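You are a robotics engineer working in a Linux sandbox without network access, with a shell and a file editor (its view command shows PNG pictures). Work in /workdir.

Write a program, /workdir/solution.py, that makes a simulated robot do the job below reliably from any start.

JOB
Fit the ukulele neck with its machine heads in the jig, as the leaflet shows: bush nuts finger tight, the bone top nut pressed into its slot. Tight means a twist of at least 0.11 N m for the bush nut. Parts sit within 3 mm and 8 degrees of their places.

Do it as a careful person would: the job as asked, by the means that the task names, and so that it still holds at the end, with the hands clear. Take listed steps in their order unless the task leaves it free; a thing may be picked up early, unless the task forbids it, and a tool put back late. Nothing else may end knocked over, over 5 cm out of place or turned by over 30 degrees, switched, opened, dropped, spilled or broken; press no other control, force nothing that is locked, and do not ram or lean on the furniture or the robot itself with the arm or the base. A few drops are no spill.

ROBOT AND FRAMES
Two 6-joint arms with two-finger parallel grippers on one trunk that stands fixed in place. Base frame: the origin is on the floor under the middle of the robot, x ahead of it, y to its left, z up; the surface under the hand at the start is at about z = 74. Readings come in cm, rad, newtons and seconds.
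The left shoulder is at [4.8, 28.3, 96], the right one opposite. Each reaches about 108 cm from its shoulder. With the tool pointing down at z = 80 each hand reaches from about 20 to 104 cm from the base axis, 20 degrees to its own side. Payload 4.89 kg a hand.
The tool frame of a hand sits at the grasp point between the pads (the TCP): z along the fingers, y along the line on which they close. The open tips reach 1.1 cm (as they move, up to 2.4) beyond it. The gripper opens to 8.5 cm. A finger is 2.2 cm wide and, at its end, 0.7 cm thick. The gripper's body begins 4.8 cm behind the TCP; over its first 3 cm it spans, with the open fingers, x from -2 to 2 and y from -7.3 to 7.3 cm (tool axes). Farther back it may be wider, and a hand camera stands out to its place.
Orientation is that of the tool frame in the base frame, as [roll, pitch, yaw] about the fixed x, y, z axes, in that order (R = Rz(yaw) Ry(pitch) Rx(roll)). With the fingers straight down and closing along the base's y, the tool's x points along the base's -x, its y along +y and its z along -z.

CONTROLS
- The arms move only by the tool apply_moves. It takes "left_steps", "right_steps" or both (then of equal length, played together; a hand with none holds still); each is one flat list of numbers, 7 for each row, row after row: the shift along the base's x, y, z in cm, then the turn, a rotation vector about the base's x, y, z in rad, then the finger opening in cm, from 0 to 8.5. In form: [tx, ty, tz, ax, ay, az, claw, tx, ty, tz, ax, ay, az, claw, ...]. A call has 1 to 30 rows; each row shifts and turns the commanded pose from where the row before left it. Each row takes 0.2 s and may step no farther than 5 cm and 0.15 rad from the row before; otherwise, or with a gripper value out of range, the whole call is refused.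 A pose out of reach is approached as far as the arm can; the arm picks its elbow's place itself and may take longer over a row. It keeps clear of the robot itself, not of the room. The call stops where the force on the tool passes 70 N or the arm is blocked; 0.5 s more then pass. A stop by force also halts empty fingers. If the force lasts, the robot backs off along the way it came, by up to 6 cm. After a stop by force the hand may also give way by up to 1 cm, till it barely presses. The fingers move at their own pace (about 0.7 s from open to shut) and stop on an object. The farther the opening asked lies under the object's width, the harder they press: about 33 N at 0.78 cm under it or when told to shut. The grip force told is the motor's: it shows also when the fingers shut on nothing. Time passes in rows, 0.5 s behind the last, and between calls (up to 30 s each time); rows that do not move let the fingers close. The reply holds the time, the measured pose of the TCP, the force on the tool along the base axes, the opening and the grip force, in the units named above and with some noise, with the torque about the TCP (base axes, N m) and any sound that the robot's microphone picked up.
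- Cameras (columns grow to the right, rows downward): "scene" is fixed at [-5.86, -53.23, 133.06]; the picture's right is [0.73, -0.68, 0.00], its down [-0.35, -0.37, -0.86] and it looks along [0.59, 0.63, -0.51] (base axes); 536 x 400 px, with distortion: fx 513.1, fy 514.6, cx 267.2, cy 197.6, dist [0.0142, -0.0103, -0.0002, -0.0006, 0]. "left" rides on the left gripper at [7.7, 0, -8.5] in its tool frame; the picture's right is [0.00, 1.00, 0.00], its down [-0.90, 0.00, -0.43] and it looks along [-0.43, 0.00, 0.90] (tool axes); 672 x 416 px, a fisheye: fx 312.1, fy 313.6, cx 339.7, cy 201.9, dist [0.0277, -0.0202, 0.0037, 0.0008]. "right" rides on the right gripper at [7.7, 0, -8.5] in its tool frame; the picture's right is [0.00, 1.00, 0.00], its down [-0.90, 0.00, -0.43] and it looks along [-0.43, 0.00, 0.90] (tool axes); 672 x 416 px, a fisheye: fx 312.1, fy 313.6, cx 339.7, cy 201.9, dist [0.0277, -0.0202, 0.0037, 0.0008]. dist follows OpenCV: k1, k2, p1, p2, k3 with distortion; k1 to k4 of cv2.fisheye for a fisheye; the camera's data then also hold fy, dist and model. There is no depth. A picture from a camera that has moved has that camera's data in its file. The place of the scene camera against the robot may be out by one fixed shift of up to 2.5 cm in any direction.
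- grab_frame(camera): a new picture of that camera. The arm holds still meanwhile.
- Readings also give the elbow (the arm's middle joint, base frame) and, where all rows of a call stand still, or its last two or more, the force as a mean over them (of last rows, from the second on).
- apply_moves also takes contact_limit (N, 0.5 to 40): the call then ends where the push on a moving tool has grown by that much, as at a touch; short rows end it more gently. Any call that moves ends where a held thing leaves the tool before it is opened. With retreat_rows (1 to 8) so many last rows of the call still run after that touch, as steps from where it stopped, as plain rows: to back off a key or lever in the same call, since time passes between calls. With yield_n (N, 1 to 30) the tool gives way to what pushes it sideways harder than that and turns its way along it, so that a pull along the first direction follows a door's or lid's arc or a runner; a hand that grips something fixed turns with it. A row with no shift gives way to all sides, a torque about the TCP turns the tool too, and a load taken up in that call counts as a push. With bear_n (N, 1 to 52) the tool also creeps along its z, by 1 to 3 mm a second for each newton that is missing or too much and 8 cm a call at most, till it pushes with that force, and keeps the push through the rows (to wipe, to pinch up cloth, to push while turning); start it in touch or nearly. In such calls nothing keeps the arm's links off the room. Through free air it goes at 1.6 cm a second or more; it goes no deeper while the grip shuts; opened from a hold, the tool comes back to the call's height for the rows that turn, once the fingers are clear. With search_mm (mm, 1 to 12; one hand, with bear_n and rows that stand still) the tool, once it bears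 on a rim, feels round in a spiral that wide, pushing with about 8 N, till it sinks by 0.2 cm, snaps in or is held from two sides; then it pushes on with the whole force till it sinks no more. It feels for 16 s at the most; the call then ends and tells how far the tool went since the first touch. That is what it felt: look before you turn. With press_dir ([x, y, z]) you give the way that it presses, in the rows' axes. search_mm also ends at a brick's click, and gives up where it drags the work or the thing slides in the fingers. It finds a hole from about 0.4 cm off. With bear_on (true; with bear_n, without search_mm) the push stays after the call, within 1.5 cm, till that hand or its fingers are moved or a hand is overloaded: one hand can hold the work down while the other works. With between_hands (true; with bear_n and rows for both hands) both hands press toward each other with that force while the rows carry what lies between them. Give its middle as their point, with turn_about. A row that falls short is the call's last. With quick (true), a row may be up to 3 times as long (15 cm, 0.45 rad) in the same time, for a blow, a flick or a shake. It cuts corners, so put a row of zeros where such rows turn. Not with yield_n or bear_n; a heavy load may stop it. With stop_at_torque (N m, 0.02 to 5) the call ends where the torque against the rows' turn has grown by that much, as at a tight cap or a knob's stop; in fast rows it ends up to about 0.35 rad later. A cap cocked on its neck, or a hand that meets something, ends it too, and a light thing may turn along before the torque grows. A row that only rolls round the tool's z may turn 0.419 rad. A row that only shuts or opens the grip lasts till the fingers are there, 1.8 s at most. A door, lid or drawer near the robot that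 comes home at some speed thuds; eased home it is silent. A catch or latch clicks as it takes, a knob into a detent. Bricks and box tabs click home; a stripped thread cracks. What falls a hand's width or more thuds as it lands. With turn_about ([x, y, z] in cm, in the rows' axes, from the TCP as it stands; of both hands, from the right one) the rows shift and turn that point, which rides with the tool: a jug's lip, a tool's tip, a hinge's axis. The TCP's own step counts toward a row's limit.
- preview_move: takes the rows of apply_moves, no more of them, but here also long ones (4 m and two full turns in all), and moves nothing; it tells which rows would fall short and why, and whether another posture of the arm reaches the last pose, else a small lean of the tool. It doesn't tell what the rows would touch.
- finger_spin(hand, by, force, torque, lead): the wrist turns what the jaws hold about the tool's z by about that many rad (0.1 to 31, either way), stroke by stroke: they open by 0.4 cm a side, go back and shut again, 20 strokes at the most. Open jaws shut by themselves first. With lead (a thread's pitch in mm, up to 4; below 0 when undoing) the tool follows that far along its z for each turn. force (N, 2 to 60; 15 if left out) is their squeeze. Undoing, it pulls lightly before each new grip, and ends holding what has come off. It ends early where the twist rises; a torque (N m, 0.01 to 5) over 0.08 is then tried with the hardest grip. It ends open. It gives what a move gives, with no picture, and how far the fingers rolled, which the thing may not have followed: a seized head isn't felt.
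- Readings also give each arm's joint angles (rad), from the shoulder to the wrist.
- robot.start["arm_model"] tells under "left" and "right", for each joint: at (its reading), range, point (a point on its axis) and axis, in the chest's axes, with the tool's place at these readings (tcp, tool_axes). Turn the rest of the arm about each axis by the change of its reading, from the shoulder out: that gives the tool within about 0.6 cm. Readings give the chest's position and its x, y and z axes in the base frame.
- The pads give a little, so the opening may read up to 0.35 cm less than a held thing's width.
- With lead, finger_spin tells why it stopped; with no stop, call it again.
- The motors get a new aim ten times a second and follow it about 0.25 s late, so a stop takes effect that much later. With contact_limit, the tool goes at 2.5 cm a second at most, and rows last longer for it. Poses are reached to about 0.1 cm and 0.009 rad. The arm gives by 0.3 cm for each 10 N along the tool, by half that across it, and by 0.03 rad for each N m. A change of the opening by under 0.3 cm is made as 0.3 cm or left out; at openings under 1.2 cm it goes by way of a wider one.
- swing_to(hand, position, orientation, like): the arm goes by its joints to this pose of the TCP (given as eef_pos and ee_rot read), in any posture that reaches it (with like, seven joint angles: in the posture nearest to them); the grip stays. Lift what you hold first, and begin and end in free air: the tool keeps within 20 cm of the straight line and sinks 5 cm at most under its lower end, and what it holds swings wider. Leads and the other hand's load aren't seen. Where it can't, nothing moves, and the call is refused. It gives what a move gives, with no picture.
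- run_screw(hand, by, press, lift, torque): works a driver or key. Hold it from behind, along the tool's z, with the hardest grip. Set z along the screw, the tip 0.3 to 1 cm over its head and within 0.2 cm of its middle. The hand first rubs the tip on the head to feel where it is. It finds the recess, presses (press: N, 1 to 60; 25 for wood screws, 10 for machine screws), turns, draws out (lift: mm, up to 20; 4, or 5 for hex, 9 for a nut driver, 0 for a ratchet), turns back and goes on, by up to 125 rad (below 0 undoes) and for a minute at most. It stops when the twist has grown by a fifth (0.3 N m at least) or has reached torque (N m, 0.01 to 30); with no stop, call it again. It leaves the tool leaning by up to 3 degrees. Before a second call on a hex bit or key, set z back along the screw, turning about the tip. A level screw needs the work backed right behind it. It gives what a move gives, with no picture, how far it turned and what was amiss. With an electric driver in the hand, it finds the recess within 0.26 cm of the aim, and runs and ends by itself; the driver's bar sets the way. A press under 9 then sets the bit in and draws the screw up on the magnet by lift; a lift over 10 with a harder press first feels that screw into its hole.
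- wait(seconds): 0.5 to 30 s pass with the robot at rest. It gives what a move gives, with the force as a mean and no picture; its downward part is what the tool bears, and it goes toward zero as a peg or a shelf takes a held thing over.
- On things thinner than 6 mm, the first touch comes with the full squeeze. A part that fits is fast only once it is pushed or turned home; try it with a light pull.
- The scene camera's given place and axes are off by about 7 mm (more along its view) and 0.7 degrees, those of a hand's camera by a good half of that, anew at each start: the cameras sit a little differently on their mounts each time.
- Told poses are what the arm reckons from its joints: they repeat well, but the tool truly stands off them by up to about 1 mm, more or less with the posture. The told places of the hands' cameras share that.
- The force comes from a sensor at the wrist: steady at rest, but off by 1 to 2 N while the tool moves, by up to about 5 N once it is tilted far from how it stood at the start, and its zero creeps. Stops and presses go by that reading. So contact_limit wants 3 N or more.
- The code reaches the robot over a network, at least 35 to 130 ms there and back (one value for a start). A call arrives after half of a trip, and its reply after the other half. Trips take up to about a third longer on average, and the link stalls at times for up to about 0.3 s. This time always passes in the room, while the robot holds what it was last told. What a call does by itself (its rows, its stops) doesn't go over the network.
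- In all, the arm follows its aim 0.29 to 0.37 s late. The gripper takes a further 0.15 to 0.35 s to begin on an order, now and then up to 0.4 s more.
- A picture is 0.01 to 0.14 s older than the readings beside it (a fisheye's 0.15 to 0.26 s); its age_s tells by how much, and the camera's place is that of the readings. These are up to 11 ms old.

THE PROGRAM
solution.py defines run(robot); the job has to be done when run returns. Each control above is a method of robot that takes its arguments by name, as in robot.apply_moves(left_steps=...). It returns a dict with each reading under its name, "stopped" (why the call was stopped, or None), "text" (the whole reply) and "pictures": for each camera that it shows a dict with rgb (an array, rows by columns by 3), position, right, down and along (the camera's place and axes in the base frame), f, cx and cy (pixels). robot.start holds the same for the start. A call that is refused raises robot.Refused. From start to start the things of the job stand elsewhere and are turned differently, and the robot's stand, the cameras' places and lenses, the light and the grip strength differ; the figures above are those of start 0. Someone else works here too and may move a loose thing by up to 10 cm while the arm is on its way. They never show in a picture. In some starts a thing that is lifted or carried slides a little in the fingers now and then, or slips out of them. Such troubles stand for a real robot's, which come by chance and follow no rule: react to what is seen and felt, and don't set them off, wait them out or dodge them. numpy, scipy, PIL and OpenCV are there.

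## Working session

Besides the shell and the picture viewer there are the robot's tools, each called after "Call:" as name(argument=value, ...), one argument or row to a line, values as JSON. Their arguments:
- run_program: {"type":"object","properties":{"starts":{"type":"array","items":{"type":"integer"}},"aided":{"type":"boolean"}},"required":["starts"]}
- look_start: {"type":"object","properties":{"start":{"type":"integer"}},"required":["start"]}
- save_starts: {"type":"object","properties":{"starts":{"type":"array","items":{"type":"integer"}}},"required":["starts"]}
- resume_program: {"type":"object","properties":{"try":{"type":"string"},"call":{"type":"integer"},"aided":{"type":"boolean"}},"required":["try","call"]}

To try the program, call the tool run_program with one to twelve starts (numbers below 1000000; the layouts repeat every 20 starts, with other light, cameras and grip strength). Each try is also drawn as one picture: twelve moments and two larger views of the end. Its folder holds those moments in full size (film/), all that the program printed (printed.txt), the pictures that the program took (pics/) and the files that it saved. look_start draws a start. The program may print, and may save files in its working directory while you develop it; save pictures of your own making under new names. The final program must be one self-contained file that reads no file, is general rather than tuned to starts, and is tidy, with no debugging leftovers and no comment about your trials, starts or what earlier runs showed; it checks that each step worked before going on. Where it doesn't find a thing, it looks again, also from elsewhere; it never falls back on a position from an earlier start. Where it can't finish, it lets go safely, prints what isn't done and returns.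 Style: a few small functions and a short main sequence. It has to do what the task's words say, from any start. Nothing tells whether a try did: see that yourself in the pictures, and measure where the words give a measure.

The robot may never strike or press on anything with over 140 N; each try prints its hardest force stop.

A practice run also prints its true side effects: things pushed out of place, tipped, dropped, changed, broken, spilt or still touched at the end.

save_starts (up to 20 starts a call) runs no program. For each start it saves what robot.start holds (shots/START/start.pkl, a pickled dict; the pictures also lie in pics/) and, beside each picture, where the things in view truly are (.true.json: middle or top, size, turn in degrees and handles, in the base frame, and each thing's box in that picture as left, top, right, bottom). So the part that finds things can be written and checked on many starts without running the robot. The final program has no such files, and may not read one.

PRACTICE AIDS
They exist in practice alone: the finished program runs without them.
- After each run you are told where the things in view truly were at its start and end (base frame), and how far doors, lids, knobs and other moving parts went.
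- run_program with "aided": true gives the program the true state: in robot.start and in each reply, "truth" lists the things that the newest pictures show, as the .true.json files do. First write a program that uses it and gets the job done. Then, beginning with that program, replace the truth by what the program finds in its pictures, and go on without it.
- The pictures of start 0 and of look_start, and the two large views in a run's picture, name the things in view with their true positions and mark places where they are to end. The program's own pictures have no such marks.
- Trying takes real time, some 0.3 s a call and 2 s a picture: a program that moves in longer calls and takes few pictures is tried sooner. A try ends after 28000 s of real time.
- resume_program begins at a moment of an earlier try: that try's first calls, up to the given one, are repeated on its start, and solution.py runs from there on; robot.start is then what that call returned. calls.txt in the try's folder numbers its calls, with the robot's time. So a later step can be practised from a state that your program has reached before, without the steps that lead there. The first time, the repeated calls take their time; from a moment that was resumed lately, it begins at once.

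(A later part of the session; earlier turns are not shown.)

Call:
run_program(
  starts=[62,52,46,54],
  aided=true,
)

```text
start 62: the program crashed; ended at 14 s after 13 calls; force stops 0; side effects: none; picture: runs/036_start62/film.png
truly, at the start (base frame, cm): ukulele neck middle [39.1, -2.4, 76.7], turned -86.0 degrees; machine head middle [50.0, 27.2, 76.3], turned 11.0 degrees; bush washer middle [53.3, -2.5, 75.7], turned -90.0 degrees; machine head middle [56.2, 25.4, 76.3], turned 176.0 degrees; bush washer middle [53.3, -6.7, 75.7], turned -90.0 degrees; machine head middle [49.4, 11.5, 76.3], turned 96.0 degrees; bush washer middle [53.3, -10.9, 75.7], turned -90.0 degrees; machine head middle [53.6, 5.9, 76.3], turned -102.0 degrees; bush washer middle [53.3, -15.1, 75.7], turned -90.0 degrees; bush nut middle [52.9, 34.9, 74.4], turned 61.0 degrees; bush nut middle [53.7, -20.4, 75.2], turned -16.0 degrees; bush nut middle [57.1, -6.3, 74.4], turned -19.0 degrees; bush nut middle [49.4, -23.8, 74.8], turned -179.0 degrees; bone top nut middle [43.9, -25.5, 74.5], turned -86.0 degrees; address label middle [58.8, 39.0, 81.5], turned -90.0 degrees; label feeder middle [63.1, 39.0, 77.7], turned -90.0 degrees
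truly, at the end (base frame, cm): ukulele neck middle [39.1, -2.4, 76.7], turned -86.0 degrees; machine head middle [50.0, 27.2, 76.3], turned 11.0 degrees; bush washer middle [53.3, -2.5, 75.7], turned -90.0 degrees; machine head middle [56.2, 25.4, 76.3], turned 176.0 degrees; bush washer middle [53.3, -6.7, 75.7], turned -90.0 degrees; machine head middle [49.4, 11.5, 76.3], turned 96.0 degrees; bush washer middle [53.3, -10.9, 75.7], turned -90.0 degrees; machine head middle [53.6, 5.9, 76.3], turned -102.0 degrees; bush washer middle [53.3, -15.1, 75.7], turned -90.0 degrees; bush nut middle [52.9, 34.9, 74.4], turned 61.0 degrees; bush nut middle [53.7, -20.4, 75.2], turned -16.0 degrees; bush nut middle [57.1, -6.3, 74.4], turned -19.0 degrees; bush nut middle [49.4, -23.8, 74.8], turned -179.0 degrees; bone top nut middle [43.9, -25.5, 74.5], turned -86.0 degrees; back plate middle [62.0, -43.0, 74.8], turned -90.0 degrees; blue mailer right inner wall middle [48.2, 48.9, 74.1], turned to -0.0 degrees (shut 90.0, open 0.0)
truly, parts that move: blue mailer right inner wall turns from 90 (shut) to 0 (open) degrees: -0 at the start, -0 to -0 on the way, -0 at the end; blue mailer right wall top turns from 90 (shut) to 0 (open) degrees: -0 at the start, -0 to -0 on the way, -0 at the end
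             ~~~~~^^^^^^^^^^^^^^^^^^^^^^^^^^^^^^^^^^^^^^^^^^^^^^^^^^
  File "solution.py", line 1231, in print
    def print(*a,**k): _print(*a,**k);log('PRINT',*a)
                                      ~~~^^^^^^^^^^^^
  File "solution.py", line 1194, in log
    with open('log.txt','a') as f: print(f"[{DEV['calls']} {DEV['time']:.0f}s]",*a,file=f)
                                   ~~~~~^^^^^^^^^^^^^^^^^^^^^^^^^^^^^^^^^^^^^^^^^^^^^^^^^^
  File "solution.py", line 1231, in print
    def print(*a,**k): _print(*a,**k);log('PRINT',*a)
                                      ~~~^^^^^^^^^^^^
  File "solution.py", line 1194, in log
    with open('log.txt','a') as f: print(f"[{DEV['calls']} {DEV['time']:.0f}s]",*a,file=f)
                                   ~~~~~^^^^^^^^^^^^^^^^^^^^^^^^^^^^^^^^^^^^^^^^^^^^^^^^^^
  File "solution.py", line 1231, in print
    def print(*a,**k): _print(*a,**k);log('PRINT',*a)
                                      ~~~^^^^^^^^^^^^
  File "solution.py", line 1194, in log
    with open('log.txt','a') as f: print(f"[{DEV['calls']} {DEV['time']:.0f}s]",*a,file=f)
                                   ~~~~~^^^^^^^^^^^^^^^^^^^^^^^^^^^^^^^^^^^^^^^^^^^^^^^^^^
  File "solution.py", line 1231, in print
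    def print(*a,**k): _print(*a,**k);log('PRINT',*a)
                                      ~~~^^^^^^^^^^^^
  File "solution.py", line 1194, in log
    with open('log.txt','a') as f: print(f"[{DEV['calls']} {DEV['time']:.0f}s]",*a,file=f)
                                   ~~~~~^^^^^^^^^^^^^^^^^^^^^^^^^^^^^^^^^^^^^^^^^^^^^^^^^^
  File "solution.py", line 1231, in print
    def print(*a,**k): _print(*a,**k);log('PRINT',*a)
                                      ~~~^^^^^^^^^^^^
  File "solution.py", line 1194, in log
    with open('log.txt','a') as f: print(f"[{DEV['calls']} {DEV['time']:.0f}s]",*a,file=f)
                                   ~~~~~^^^^^^^^^^^^^^^^^^^^^^^^^^^^^^^^^^^^^^^^^^^^^^^^^^
  File "solution.py", line 1231, in print
    def print(*a,**k): _print(*a,**k);log('PRINT',*a)
                                      ~~~^^^^^^^^^^^^
  File "solution.py", line 1194, in log
    with open('log.txt','a') as f: print(f"[{DEV['calls']} {DEV['time']:.0f}s]",*a,file=f)
                                   ~~~~~^^^^^^^^^^^^^^^^^^^^^^^^^^^^^^^^^^^^^^^^^^^^^^^^^^
  File "solution.py", line 1231, in print
    def print(*a,**k): _print(*a,**k);log('PRINT',*a)
                                      ~~~^^^^^^^^^^^^
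RecursionError: maximum recursion depth exceeded

start 52: the program crashed; ended at 15 s after 13 calls; force stops 0; side effects: none; picture: runs/036_start52/film.png
truly, at the start (base frame, cm): ukulele neck middle [59.9, -7.2, 76.8], turned -160.0 degrees; machine head middle [63.3, 34.0, 76.3], turned -117.0 degrees; bush washer middle [58.3, 2.5, 75.7], turned -90.0 degrees; machine head middle [59.6, 18.5, 76.3], turned 157.0 degrees; bush washer middle [58.3, -1.7, 75.7], turned -90.0 degrees; machine head middle [48.4, 29.6, 76.3], turned 52.0 degrees; bush washer middle [58.3, -5.9, 75.7], turned -90.0 degrees; machine head middle [57.0, 11.7, 76.3], turned -71.0 degrees; bush washer middle [58.3, -10.1, 75.7], turned -90.0 degrees; bush nut middle [54.5, 2.5, 75.2], turned -90.0 degrees; bush nut middle [59.6, 6.3, 74.4], turned 7.0 degrees; bush nut middle [61.7, -6.3, 74.4], turned 63.0 degrees; bush nut middle [52.1, -17.1, 74.8], turned 45.0 degrees; bone top nut middle [61.7, -17.7, 74.3], turned 18.0 degrees; address label middle [63.8, 44.0, 81.5], turned -90.0 degrees; label feeder middle [68.1, 44.0, 77.7], turned -90.0 degrees
truly, at the end (base frame, cm): ukulele neck middle [59.9, -7.2, 76.8], turned -160.0 degrees; machine head middle [63.3, 34.0, 76.3], turned -117.0 degrees; bush washer middle [58.3, 2.5, 75.7], turned -90.0 degrees; machine head middle [59.6, 18.5, 76.3], turned 157.0 degrees; bush washer middle [58.3, -1.7, 75.7], turned -90.0 degrees; machine head middle [48.4, 29.6, 76.3], turned 52.0 degrees; bush washer middle [58.3, -5.9, 75.7], turned -90.0 degrees; machine head middle [57.0, 11.7, 76.3], turned -71.0 degrees; bush washer middle [58.3, -10.1, 75.7], turned -90.0 degrees; bush nut middle [54.5,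 2.5, 75.2], turned -90.0 degrees; bush nut middle [59.6, 6.3, 74.4], turned 7.0 degrees; bush nut middle [61.7, -6.3, 74.4], turned 63.0 degrees; bush nut middle [52.1, -17.1, 74.8], turned 45.0 degrees; bone top nut middle [61.7, -17.7, 74.3], turned 18.0 degrees; back plate middle [67.0, -38.0, 74.8], turned -90.0 degrees; new board middle [57.5, -40.0, 75.2], turned -90.0 degrees
truly, parts that move: blue mailer right inner wall turns from 90 (shut) to 0 (open) degrees: -0 at the start, -0 to -0 on the way, -0 at the end
             ~~~~~^^^^^^^^^^^^^^^^^^^^^^^^^^^^^^^^^^^^^^^^^^^^^^^^^^
  File "solution.py", line 1231, in print
    def print(*a,**k): _print(*a,**k);log('PRINT',*a)
                                      ~~~^^^^^^^^^^^^
  File "solution.py", line 1194, in log
    with open('log.txt','a') as f: print(f"[{DEV['calls']} {DEV['time']:.0f}s]",*a,file=f)
                                   ~~~~~^^^^^^^^^^^^^^^^^^^^^^^^^^^^^^^^^^^^^^^^^^^^^^^^^^
  File "solution.py", line 1231, in print
    def print(*a,**k): _print(*a,**k);log('PRINT',*a)
                                      ~~~^^^^^^^^^^^^
  File "solution.py", line 1194, in log
    with open('log.txt','a') as f: print(f"[{DEV['calls']} {DEV['time']:.0f}s]",*a,file=f)
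                                   ~~~~~^^^^^^^^^^^^^^^^^^^^^^^^^^^^^^^^^^^^^^^^^^^^^^^^^^
  File "solution.py", line 1231, in print
    def print(*a,**k): _print(*a,**k);log('PRINT',*a)
                                      ~~~^^^^^^^^^^^^
  File "solution.py", line 1194, in log
    with open('log.txt','a') as f: print(f"[{DEV['calls']} {DEV['time']:.0f}s]",*a,file=f)
                                   ~~~~~^^^^^^^^^^^^^^^^^^^^^^^^^^^^^^^^^^^^^^^^^^^^^^^^^^
  File "solution.py", line 1231, in print
    def print(*a,**k): _print(*a,**k);log('PRINT',*a)
                                      ~~~^^^^^^^^^^^^
  File "solution.py", line 1194, in log
    with open('log.txt','a') as f: print(f"[{DEV['calls']} {DEV['time']:.0f}s]",*a,file=f)
                                   ~~~~~^^^^^^^^^^^^^^^^^^^^^^^^^^^^^^^^^^^^^^^^^^^^^^^^^^
  File "solution.py", line 1231, in print
    def print(*a,**k): _print(*a,**k);log('PRINT',*a)
                                      ~~~^^^^^^^^^^^^
  File "solution.py", line 1194, in log
    with open('log.txt','a') as f: print(f"[{DEV['calls']} {DEV['time']:.0f}s]",*a,file=f)
                                   ~~~~~^^^^^^^^^^^^^^^^^^^^^^^^^^^^^^^^^^^^^^^^^^^^^^^^^^
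  File "solution.py", line 1231, in print
    def print(*a,**k): _print(*a,**k);log('PRINT',*a)
                                      ~~~^^^^^^^^^^^^
  File "solution.py", line 1194, in log
    with open('log.txt','a') as f: print(f"[{DEV['calls']} {DEV['time']:.0f}s]",*a,file=f)
                                   ~~~~~^^^^^^^^^^^^^^^^^^^^^^^^^^^^^^^^^^^^^^^^^^^^^^^^^^
  File "solution.py", line 1231, in print
    def print(*a,**k): _print(*a,**k);log('PRINT',*a)
                                      ~~~^^^^^^^^^^^^
RecursionError: maximum recursion depth exceeded

start 46: the program crashed; ended at 15 s after 13 calls; force stops 0; side effects: none; picture: runs/036_start46/film.png
truly, at the start (base frame, cm): ukulele neck middle [51.5, 6.7, 76.7], turned 93.0 degrees; machine head middle [61.7, 14.0, 76.3], turned -171.0 degrees; bush washer middle [63.3, -7.5, 75.7], turned -90.0 degrees; machine head middle [62.4, 25.3, 76.3], turned -164.0 degrees; bush washer middle [63.3, -11.7, 75.7], turned -90.0 degrees; machine head middle [62.5, 4.8, 76.3], turned 94.0 degrees; bush washer middle [63.3, -15.9, 75.7], turned -90.0 degrees; machine head middle [60.9, 0.1, 76.3], turned -93.0 degrees; bush washer middle [63.3, -20.1, 75.7], turned -90.0 degrees; bush nut middle [45.1, -20.4, 74.4], turned 162.0 degrees; bush nut middle [70.1, -29.2, 74.4], turned -19.0 degrees; bush nut middle [59.8, -29.8, 74.4], turned 32.0 degrees; bush nut middle [63.5, -3.9, 74.4], turned 49.0 degrees; bone top nut middle [56.3, -18.6, 74.5], turned -172.0 degrees; address label middle [68.8, 34.0, 81.5], turned -90.0 degrees; fittings board middle [61.5, -16.5, 74.8], turned -90.0 degrees
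truly, at the end (base frame, cm): ukulele neck middle [51.5, 6.7, 76.7], turned 93.0 degrees; machine head middle [61.7, 14.0, 76.3], turned -171.0 degrees; bush washer middle [63.3, -7.5, 75.7], turned -90.0 degrees; machine head middle [62.4, 25.3, 76.3], turned -164.0 degrees; bush washer middle [63.3, -11.7, 75.7], turned -90.0 degrees; machine head middle [62.5, 4.8, 76.3], turned 94.0 degrees; bush washer middle [63.3, -15.9, 75.7], turned -90.0 degrees; machine head middle [60.9, 0.1, 76.3], turned -93.0 degrees; bush washer middle [63.3, -20.1, 75.7], turned -90.0 degrees; bush nut middle [45.1, -20.4, 74.4], turned 162.0 degrees; bush nut middle [70.1, -29.2, 74.4], turned -19.0 degrees; bush nut middle [59.8, -29.8, 74.4], turned 32.0 degrees; bush nut middle [63.5, -3.9, 74.4], turned 49.0 degrees; bone top nut middle [56.3, -18.6, 74.5], turned -172.0 degrees; back plate middle [72.0, -48.0, 74.8], turned -90.0 degrees; blue mailer right front ear middle [50.3, 51.3, 74.1], turned to -0.0 degrees (shut 90.0, open 0.0)
truly, parts that move: blue mailer right front ear turns from 90 (shut) to 0 (open) degrees: -0 at the start, -0 to -0 on the way, -0 at the end; blue mailer front wall turns from 90 (shut) to 0 (open) degrees: 0 at the start, 0 to 0 on the way, 0 at the end
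             ~~~~~^^^^^^^^^^^^^^^^^^^^^^^^^^^^^^^^^^^^^^^^^^^^^^^^^^
  File "solution.py", line 1231, in print
    def print(*a,**k): _print(*a,**k);log('PRINT',*a)
                                      ~~~^^^^^^^^^^^^
  File "solution.py", line 1194, in log
    with open('log.txt','a') as f: print(f"[{DEV['calls']} {DEV['time']:.0f}s]",*a,file=f)
                                   ~~~~~^^^^^^^^^^^^^^^^^^^^^^^^^^^^^^^^^^^^^^^^^^^^^^^^^^
  File "solution.py", line 1231, in print
    def print(*a,**k): _print(*a,**k);log('PRINT',*a)
                                      ~~~^^^^^^^^^^^^
  File "solution.py", line 1194, in log
    with open('log.txt','a') as f: print(f"[{DEV['calls']} {DEV['time']:.0f}s]",*a,file=f)
                                   ~~~~~^^^^^^^^^^^^^^^^^^^^^^^^^^^^^^^^^^^^^^^^^^^^^^^^^^
  File "solution.py", line 1231, in print
    def print(*a,**k): _print(*a,**k);log('PRINT',*a)
                                      ~~~^^^^^^^^^^^^
  File "solution.py", line 1194, in log
    with open('log.txt','a') as f: print(f"[{DEV['calls']} {DEV['time']:.0f}s]",*a,file=f)
                                   ~~~~~^^^^^^^^^^^^^^^^^^^^^^^^^^^^^^^^^^^^^^^^^^^^^^^^^^
  File "solution.py", line 1231, in print
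    def print(*a,**k): _print(*a,**k);log('PRINT',*a)
                                      ~~~^^^^^^^^^^^^
  File "solution.py", line 1194, in log
    with open('log.txt','a') as f: print(f"[{DEV['calls']} {DEV['time']:.0f}s]",*a,file=f)
                                   ~~~~~^^^^^^^^^^^^^^^^^^^^^^^^^^^^^^^^^^^^^^^^^^^^^^^^^^
  File "solution.py", line 1231, in print
    def print(*a,**k): _print(*a,**k);log('PRINT',*a)
                                      ~~~^^^^^^^^^^^^
  File "solution.py", line 1194, in log
    with open('log.txt','a') as f: print(f"[{DEV['calls']} {DEV['time']:.0f}s]",*a,file=f)
                                   ~~~~~^^^^^^^^^^^^^^^^^^^^^^^^^^^^^^^^^^^^^^^^^^^^^^^^^^
  File "solution.py", line 1231, in print
    def print(*a,**k): _print(*a,**k);log('PRINT',*a)
                                      ~~~^^^^^^^^^^^^
  File "solution.py", line 1194, in log
    with open('log.txt','a') as f: print(f"[{DEV['calls']} {DEV['time']:.0f}s]",*a,file=f)
                                   ~~~~~^^^^^^^^^^^^^^^^^^^^^^^^^^^^^^^^^^^^^^^^^^^^^^^^^^
  File "solution.py", line 1231, in print
    def print(*a,**k): _print(*a,**k);log('PRINT',*a)
                                      ~~~^^^^^^^^^^^^
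RecursionError: maximum recursion depth exceeded

start 54: the program crashed; ended at 15 s after 13 calls; force stops 0; side effects: none; picture: runs/036_start54/film.png
truly, at the start (base frame, cm): ukulele neck middle [55.0, -20.4, 76.5], turned -92.0 degrees; machine head middle [63.8, 21.7, 76.3], turned -53.0 degrees; bush washer middle [63.3, -2.5, 75.7], turned -90.0 degrees; machine head middle [61.2, 12.2, 76.3], turned -176.0 degrees; bush washer middle [63.3, -6.7, 75.7], turned -90.0 degrees; machine head middle [51.0, 30.3, 76.3], turned 47.0 degrees; bush washer middle [63.3, -10.9, 75.7], turned -90.0 degrees; machine head middle [62.9, 4.0, 76.3], turned -179.0 degrees; bush washer middle [63.3, -15.1, 75.7], turned -90.0 degrees; bush nut middle [45.3, 3.3, 74.4], turned -91.0 degrees; bush nut middle [45.0, -5.6, 74.4], turned 143.0 degrees; bush nut middle [67.4, 5.8, 74.4], turned -59.0 degrees; bone top nut middle [65.7, -24.1, 75.0], turned -150.0 degrees; fittings board middle [61.5, -11.5, 74.8], turned -90.0 degrees; new board middle [62.5, -45.0, 75.2], turned -90.0 degrees; back plate middle [72.0, -43.0, 74.8], turned -90.0 degrees
truly, at the end (base frame, cm): ukulele neck middle [55.0, -20.4, 76.5], turned -92.0 degrees; machine head middle [63.8, 21.7, 76.3], turned -53.0 degrees; bush washer middle [63.3, -2.5, 75.7], turned -90.0 degrees; machine head middle [61.2, 12.2, 76.3], turned -176.0 degrees; bush washer middle [63.3, -6.7, 75.7], turned -90.0 degrees; machine head middle [51.0, 30.3, 76.3], turned 47.0 degrees; bush washer middle [63.3, -10.9, 75.7], turned -90.0 degrees; machine head middle [62.9, 4.0, 76.3], turned -179.0 degrees; bush washer middle [63.3, -15.1, 75.7], turned -90.0 degrees; bush nut middle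 [45.3, 3.3, 74.4], turned -91.0 degrees; bush nut middle [45.0, -5.6, 74.4], turned 143.0 degrees; bush nut middle [67.4, 5.8, 74.4], turned -59.0 degrees; bush nut middle [56.4, -24.4, 74.5], turned -73.0 degrees; bone top nut middle [65.7, -24.1, 75.0], turned -150.0 degrees; back plate middle [72.0, -43.0, 74.8], turned -90.0 degrees; new board middle [62.5, -45.0, 75.2], turned -90.0 degrees
truly, parts that move: blue mailer right front ear turns from 90 (shut) to 0 (open) degrees: -0 at the start, -0 to -0 on the way, -0 at the end; blue mailer right inner wall turns from 90 (shut) to 0 (open) degrees: -0 at the start, -0 to -0 on the way, -0 at the end; blue mailer right wall top turns from 90 (shut) to 0 (open) degrees: -0 at the start, -0 to -0 on the way, -0 at the end
             ~~~~~^^^^^^^^^^^^^^^^^^^^^^^^^^^^^^^^^^^^^^^^^^^^^^^^^^
  File "solution.py", line 1231, in print
    def print(*a,**k): _print(*a,**k);log('PRINT',*a)
                                      ~~~^^^^^^^^^^^^
  File "solution.py", line 1194, in log
    with open('log.txt','a') as f: print(f"[{DEV['calls']} {DEV['time']:.0f}s]",*a,file=f)
                                   ~~~~~^^^^^^^^^^^^^^^^^^^^^^^^^^^^^^^^^^^^^^^^^^^^^^^^^^
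  File "solution.py", line 1231, in print
    def print(*a,**k): _print(*a,**k);log('PRINT',*a)
                                      ~~~^^^^^^^^^^^^
  File "solution.py", line 1194, in log
    with open('log.txt','a') as f: print(f"[{DEV['calls']} {DEV['time']:.0f}s]",*a,file=f)
                                   ~~~~~^^^^^^^^^^^^^^^^^^^^^^^^^^^^^^^^^^^^^^^^^^^^^^^^^^
  File "solution.py", line 1231, in print
    def print(*a,**k): _print(*a,**k);log('PRINT',*a)
                                      ~~~^^^^^^^^^^^^
  File "solution.py", line 1194, in log
    with open('log.txt','a') as f: print(f"[{DEV['calls']} {DEV['time']:.0f}s]",*a,file=f)
                                   ~~~~~^^^^^^^^^^^^^^^^^^^^^^^^^^^^^^^^^^^^^^^^^^^^^^^^^^
  File "solution.py", line 1231, in print
    def print(*a,**k): _print(*a,**k);log('PRINT',*a)
                                      ~~~^^^^^^^^^^^^
  File "solution.py", line 1194, in log
    with open('log.txt','a') as f: print(f"[{DEV['calls']} {DEV['time']:.0f}s]",*a,file=f)
                                   ~~~~~^^^^^^^^^^^^^^^^^^^^^^^^^^^^^^^^^^^^^^^^^^^^^^^^^^
  File "solution.py", line 1231, in print
    def print(*a,**k): _print(*a,**k);log('PRINT',*a)
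                                      ~~~^^^^^^^^^^^^
  File "solution.py", line 1194, in log
    with open('log.txt','a') as f: print(f"[{DEV['calls']} {DEV['time']:.0f}s]",*a,file=f)
                                   ~~~~~^^^^^^^^^^^^^^^^^^^^^^^^^^^^^^^^^^^^^^^^^^^^^^^^^^
  File "solution.py", line 1231, in print
    def print(*a,**k): _print(*a,**k);log('PRINT',*a)
                                      ~~~^^^^^^^^^^^^
  File "solution.py", line 1194, in log
    with open('log.txt','a') as f: print(f"[{DEV['calls']} {DEV['time']:.0f}s]",*a,file=f)
                                   ~~~~~^^^^^^^^^^^^^^^^^^^^^^^^^^^^^^^^^^^^^^^^^^^^^^^^^^
  File "solution.py", line 1231, in print
    def print(*a,**k): _print(*a,**k);log('PRINT',*a)
                                      ~~~^^^^^^^^^^^^
RecursionError: maximum recursion depth exceeded
```

```bash
cd /workdir; cat build.sh; cat src/x5.py; cat src/x8.py; cat src/x9.py; wc -l src/*.py
```

```text
#!/bin/bash
# build.sh [extra parts]: concatenates the source parts into solution.py
cd /workdir/src; cat p[0-9]_*.py "$@" > ../solution.py; python3 -m py_compile ../solution.py


# ---- dev logging
import pickle, time, os, traceback
np.set_printoptions(suppress=True,precision=2,linewidth=250)
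Pose.__repr__=lambda s:f"<{s.p.round(2)} y{np.degrees(s.yaw):.1f} t{np.degrees(s.tilt):.1f}>"
Kind.__repr__=lambda s:s.name
Grip.__repr__=lambda s:f"grip{s.width}"
Hand.__repr__=lambda s:s.side
Bench.__repr__=lambda s:''
View.__repr__=lambda s:f"#{s.index}"
DEV=dict(calls=0,time=0,truth=[],views=[],pics=0,t0=time.time())
def log(*a):
    with open('log.txt','a') as f: print(f"[{DEV['calls']} {DEV['time']:.0f}s]",*a,file=f)
def short(x):
    if isinstance(x,(float,np.floating)): return f"{x:.2f}"
    if isinstance(x,(list,tuple)): return '['+','.join(map(short,x))+']' if len(x)<8 else f'[{len(x)}]'
    return repr(x) if not isinstance(x,np.bool_) else str(x)
def traced(f,when=lambda *a,**k:True,args=True):
    def g(*a,**k):
        try: r=f(*a,**k)
        except Exception as e:
            log(f.__name__,*(map(short,a) if args else ()),'RAISED',repr(e)[:200]);raise
        if when(*a,**k): log(f.__name__,*(map(short,a) if args else ()),'->',short(r))
        return r
    return g
def tr(name): return ' '.join(f"{t['centre']}y{t['yaw']:.0f}t{t['tilt']:.0f}" for t in DEV['truth'] if name in t['name'] and 'stand' not in t['name'])
_view=View.__init__
def _init(self,picture,camera,tool=None,width=None,balance=0):
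    _view(self,picture,camera,tool,width,balance);self.index=picture.get('index')
    if tool is not None:
        with open('views.pkl','ab') as f: pickle.dump(dict({k:picture[k] for k in('f','fy','cx','cy','dist','index')},cam=(camera.p,camera.R),tool=(tool.p,tool.R),width=width,balance=balance,truth=[t for t in picture['truth'] if any(n in t['name'] for n in('machine','bush','bone','ukulele'))]),f)
View.__init__=_init
_search=search
def search(model,views,poses,shifts,give=FREE,keep=6):
    r=_search(model,views,poses,shifts,give,keep);who=traceback.extract_stack(limit=2)[0].name
    if who=='seated': DEV.setdefault('seat',[]).append(f"{r[0]:.2f}{(poses[0].inverse*r[1]).p}")
    elif who!='locate': log('   search',who,short(views),short(r))
    return r
_seated=seated
def seated(kind,views,seat):
    r=_seated(kind,views,seat);log('   seated',kind,DEV['seat'].pop(),r is not None);return r
locate=traced(locate,lambda kind,views,place,turns,radius:radius>kind.radius)
for n in('choose_grasp','take','check_hold','insert','set_down','lower_neck','take_neck','put_neck_back'): globals()[n]=traced(globals()[n],args=n in('set_down',))
Hand.feel=traced(Hand.feel);Hand.spin=traced(Hand.spin);Bench.free_spot=traced(Bench.free_spot);Bench.survey=traced(Bench.survey)
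_inspect=Bench.inspect
def inspect(self):
    r=_inspect(self);log('INSPECT',self.jig,self.neck and self.jig.inverse*self.neck,'truth neck',tr('ukulele neck'),f"real {time.time()-DEV['t0']:.0f}");return r
Bench.inspect=inspect
_print=print
def print(*a,**k): _print(*a,**k);log('PRINT',*a)
def watch(robot):
    def wrap_call(name):
        f=getattr(robot,name)
        def g(**k):
            r=f(**k);DEV['calls']+=1;DEV['time']=r.get('time',DEV['time'])
            if name=='grab_frame':
                DEV['truth']=r.get('truth',[]);r['pictures'][k['camera']].update(index=DEV['calls'],truth=DEV['truth'])
            heard=[l for l in r['text'].split('\n') if l.startswith('heard')] if name!='grab_frame' else []
            if heard or r['stopped'] and 'as much as was asked' not in r['stopped']: log('   !!',name,r['stopped'],heard)
            if name=='finger_spin': log('   spin',[l for l in r['text'].split('\n') if not l.startswith(('left_j','left_el','right_','chest','left j'))])
            return r
        setattr(robot,name,g)
    for name in('apply_moves','grab_frame','finger_spin'): wrap_call(name)
_run=run
def run(robot):
    watch(robot)
    try: _run(robot)
    finally: log('END',f"real {time.time()-DEV['t0']:.0f}")

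# ---- dev: no tightening
STEPS=tuple(s for s in STEPS if s[1] is not tighten)

# ---- dev: lay parts down badly on purpose, to practise taking them up again
TODO={HEADS:[1.2],WASHERS:[0]}
_check=check_hold
_bench=Bench.__init__
def _b(self,robot): _bench(self,robot);DEV['bench']=self
Bench.__init__=_b
def check_hold(hand,kind):
    if TODO.get(kind):
        pitch=TODO[kind].pop();spot=DEV['bench'].free_spot(hand,pitch)
        hand.travel(Pose(at_height(spot.p,HOVER+1.5),spot.R));hand.go(spot+(4.6 if kind is HEADS else 4)*Z,1.5,rest=1)
        hand.grip(5);hand.rise(HOVER+2);log('DROPPED ON PURPOSE',kind,spot);raise Setback('dropped on purpose')
    return _check(hand,kind)
    50 src/cal1.py
     7 src/cal2.py
    26 src/cal3.py
    17 src/cal4.py
    56 src/cal5.py
    67 src/collect.py
   100 src/dev.py
    96 src/p1_geom.py
    97 src/p2_models.py
   197 src/p3_view.py
   143 src/p4_hand.py
    56 src/p5_find.py
   189 src/p6_parts.py
   213 src/p7_job.py
   189 src/p8_neck.py
     2 src/t1.py
    17 src/t10.py
    15 src/t11.py
    13 src/t12.py
    14 src/t13.py
     8 src/t14.py
     8 src/t2.py
    49 src/t3.py
     8 src/t4.py
     7 src/t5.py
    10 src/t6.py
    15 src/t7.py
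    15 src/t8.py
     4 src/t9.py
    43 src/v1.py
    43 src/vt.py
    35 src/x0.py
    36 src/x1.py
    13 src/x2.py
    19 src/x3.py
    12 src/x4.py
    69 src/x5.py
    24 src/x6.py
    24 src/x7.py
     3 src/x8.py
    13 src/x9.py
  2022 total
```

```bash
cd /workdir; cat src/p1_geom.py src/p2_models.py
```

```text
"""Fits machine heads, neck, washers, bush nuts and bone nut together in the headstock jig.

Lengths are in cm, angles in rad. Each part is known by an edge model, which is fitted to
pictures of the hand cameras; each camera is first calibrated on its own fingers.
"""
from dataclasses import dataclass
from functools import cached_property, partial
from itertools import chain, product

import cv2
import numpy as np
from scipy import ndimage
from scipy.spatial.transform import Rotation

X, Y, Z = np.eye(3)
PI = np.pi


# ---------------------------------------------------------------- geometry

def turn(vector):
    return Rotation.from_rotvec(vector).as_matrix()


def turn_of(matrix):
    return Rotation.from_matrix(matrix).as_rotvec()


def norm(v):
    return np.linalg.norm(v, axis=-1)


def unit(v):
    return v / (norm(v)[..., None] + 1e-12)


def wrap(angle, period=2 * PI):
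    return (angle + period / 2) % period - period / 2


def bearing(v):
    return np.arctan2(v[1], v[0])


def between(a, b):
    """The angle between two unit vectors."""
    return np.arccos(np.clip(a @ b, -1, 1))


def righted(R):
    """The axes R, turned the shortest way until their z points up."""
    return turn(unit(np.cross(R[:, 2], Z)) * between(R[:, 2], Z)) @ R


def at_height(p, z):
    return np.array([p[0], p[1], z])


def span(half, step):
    return np.arange(-round(half / step), round(half / step) + 1) * step


def circle(count):
    return np.arange(count) * 2 * PI / count


class Pose:
    def __init__(self, p=(0, 0, 0), R=np.eye(3)):
        self.p, self.R = np.array(p, float), np.array(R, float)

    def __call__(self, points):
        return np.asarray(points) @ self.R.T + self.p

    def __mul__(self, other):
        return Pose(self(other.p), self.R @ other.R)

    def __add__(self, shift):
        return Pose(self.p + shift, self.R)

    @property
    def inverse(self):
        return Pose(-self.p @ self.R, self.R.T)

    @property
    def up(self):
        return self.R[:, 2]

    @property
    def yaw(self):
        return bearing(self.R[:, 0])

    @property
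    def tilt(self):
        return between(self.up, Z)


# ---------------------------------------------------------------- edge models
# A model is an array with a row for each edge point: place, direction, the normals of the two
# faces that meet there, and when it shows.

ALWAYS, AS_OUTLINE, FACING_UP = range(3)


def line(a, b, n1=Z, n2=Z, gap=0.15, shows=ALWAYS):
    a, b = np.array(a, float), np.array(b, float)
    count = max(1, round(norm(b - a) / gap))
    return np.array([[*(a + (b - a) * (k + 0.5) / count), *unit(b - a), *n1, *n2, shows]
                     for k in range(count)])


def face(corners, z, gap=0.15, side=1):
    """The rim of a flat figure, seen from above (or from below, with side -1)."""
    points = [at_height(c, z) for c in corners]
    return np.vstack([line(a, b, side * Z, side * Z, gap) for a, b in zip(points, points[1:] + points[:1])])


def prism(corners, low, high, gap=0.15, rims=(0, 1)):
    points = np.array([at_height(c, 0) for c in corners])
    nexts = np.roll(points, -1, 0)
    normals = unit(np.cross(nexts - points, Z))
    edges = []
    for a, b, n, before in zip(points, nexts, normals, np.roll(normals, 1, 0)):
        edges.append(line(a + low * Z, a + high * Z, n, before, gap, AS_OUTLINE if n @ before > 0.7 else ALWAYS))
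        for rim in rims:
            z, cap = ((low, -Z), (high, Z))[rim]
            edges.append(line(a + z * Z, b + z * Z, cap, n, gap))
    return np.vstack(edges)


def ring(radius, sides=20, x=0, y=0):
    return [(x + radius * np.cos(a), y + radius * np.sin(a)) for a in circle(sides)]


def box(half_x, half_y, x=0, y=0):
    return [(x + half_x * i, y + half_y * j) for i, j in ((-1, -1), (1, -1), (1, 1), (-1, 1))]


def moved(model, pose):
    return np.hstack([pose(model[:, :3]), *(model[:, i:i + 3] @ pose.R.T for i in (3, 6, 9)), model[:, 12:]])


def showing(shows, *models):
    model = np.vstack(models)
    model[:, 12] = shows
    return model


def mirror_block(half):
    """A polished block: its sides mirror the table, so that only the upper face stands out."""
    axes = [np.roll(np.eye(3), k, 1) for k in range(3)]
    return showing(FACING_UP, *(moved(face(box(*(half @ R)[:2]), side * (half @ R)[2], side=side), Pose(R=R))
                                for R in axes for side in (1, -1)))


def pillow(radii, stretch):
    """The outline of an ellipsoid that is drawn out along y."""
    rows = []
    for ahead, up in product(circle(24) + PI / 24, span(1.4, 0.2)):
        normal = turn(ahead * Z) @ (np.cos(up), 0, np.sin(up))
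        point = radii * normal + stretch * np.sign(normal[1]) * Y
        east, north = unit(np.cross(Z, normal)), unit(Z - normal[2] * normal)
        for along, across in ((east, 0.1 * north), (north, PI / 24 * np.cos(up) * east)):
            rows.append([*point, *unit(along * radii), *(normal + across) / radii, *(normal - across) / radii, AS_OUTLINE])
    return np.array(rows)


def walls(corners, height_x, height_y):
    """The outline of upright walls; those that face along x and along y differ in height."""
    points = [at_height(c, 0) for c in corners]
    return np.vstack([line(a + h * Z, b + h * Z, Z if h else -Z, unit(np.cross(b - a, Z)), 0.2, AS_OUTLINE)
                      for a, b in zip(points, points[1:] + points[:1])
                      for h in (0, height_x if a[0] == b[0] else height_y)])


# Jig and neck: x runs toward the heel from the middle of the four pockets or holes.
GRID = [np.array([x, y, 0]) for x, y in box(2.6, 2.1)]
JIG = np.vstack([walls(box(1.145, 1.14, x, y)[::-1], 0.7, 0.33) for x, y, _ in GRID] + [walls(box(4.98, 3.98), 0.7, 0.55)])
HEADSTOCK = [(5.99, 2.09), (4.41, 3.5), (-4.55, 3.5), (-5.95, 0), (-4.55, -3.5), (4.41, -3.5), (5.99, -2.09)]
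NECK = np.vstack([line((*a, 0), (*b, 0), gap=0.25) for a, b in zip(HEADSTOCK, HEADSTOCK[1:])]
                 + [face(ring(0.495, 20, x, y), 0) for x, y, _ in GRID]
                 + [face(box(0.445, 1.76, 5.49), 0.6, 0.25), face([(6.6, -1.8), (35.6, -2.3), (35.6, 2.3), (6.6, 1.8)], 0.94, 0.3)]
                 + [face(ring(0.257, 12, x), 0.94) for x in (16.5, 20.14, 24.86, 27.58, 31.11)])
# Machine head: x runs along the key from the middle of its underside.
HEAD = np.vstack([moved(mirror_block(np.array((0.98, 0.98, 0.46))), Pose(0.54 * Z)),
                  prism(ring(0.47), 1.2, 2.9, rims=()), prism(ring(0.28), 3.2, 4.45, rims=(1,)),
                  moved(prism(ring(0.133, 20, -0.66, -0.49), 1.3, 2.6, rims=()), Pose(R=turn(PI / 2 * Y))),
                  moved(pillow(np.array((0.65, 0.6, 0.365)), 0.335), Pose((3.285, -0.49, 0.68)))])
NUT = np.vstack([prism(ring(0.927, 6), -0.44, 0.44), face(ring(0.495), 0.44), face(ring(0.495), -0.44, side=-1)])
WASHER = np.vstack([prism(ring(0.95, 32), -0.1, 0.1, rims=(1,)), face(ring(0.52), 0.1),
                    face(ring(0.95, 32), -0.1, side=-1), face(ring(0.52), -0.1, side=-1)])
BONE = prism(box(0.29, 1.79), -0.55, 0.55)
```

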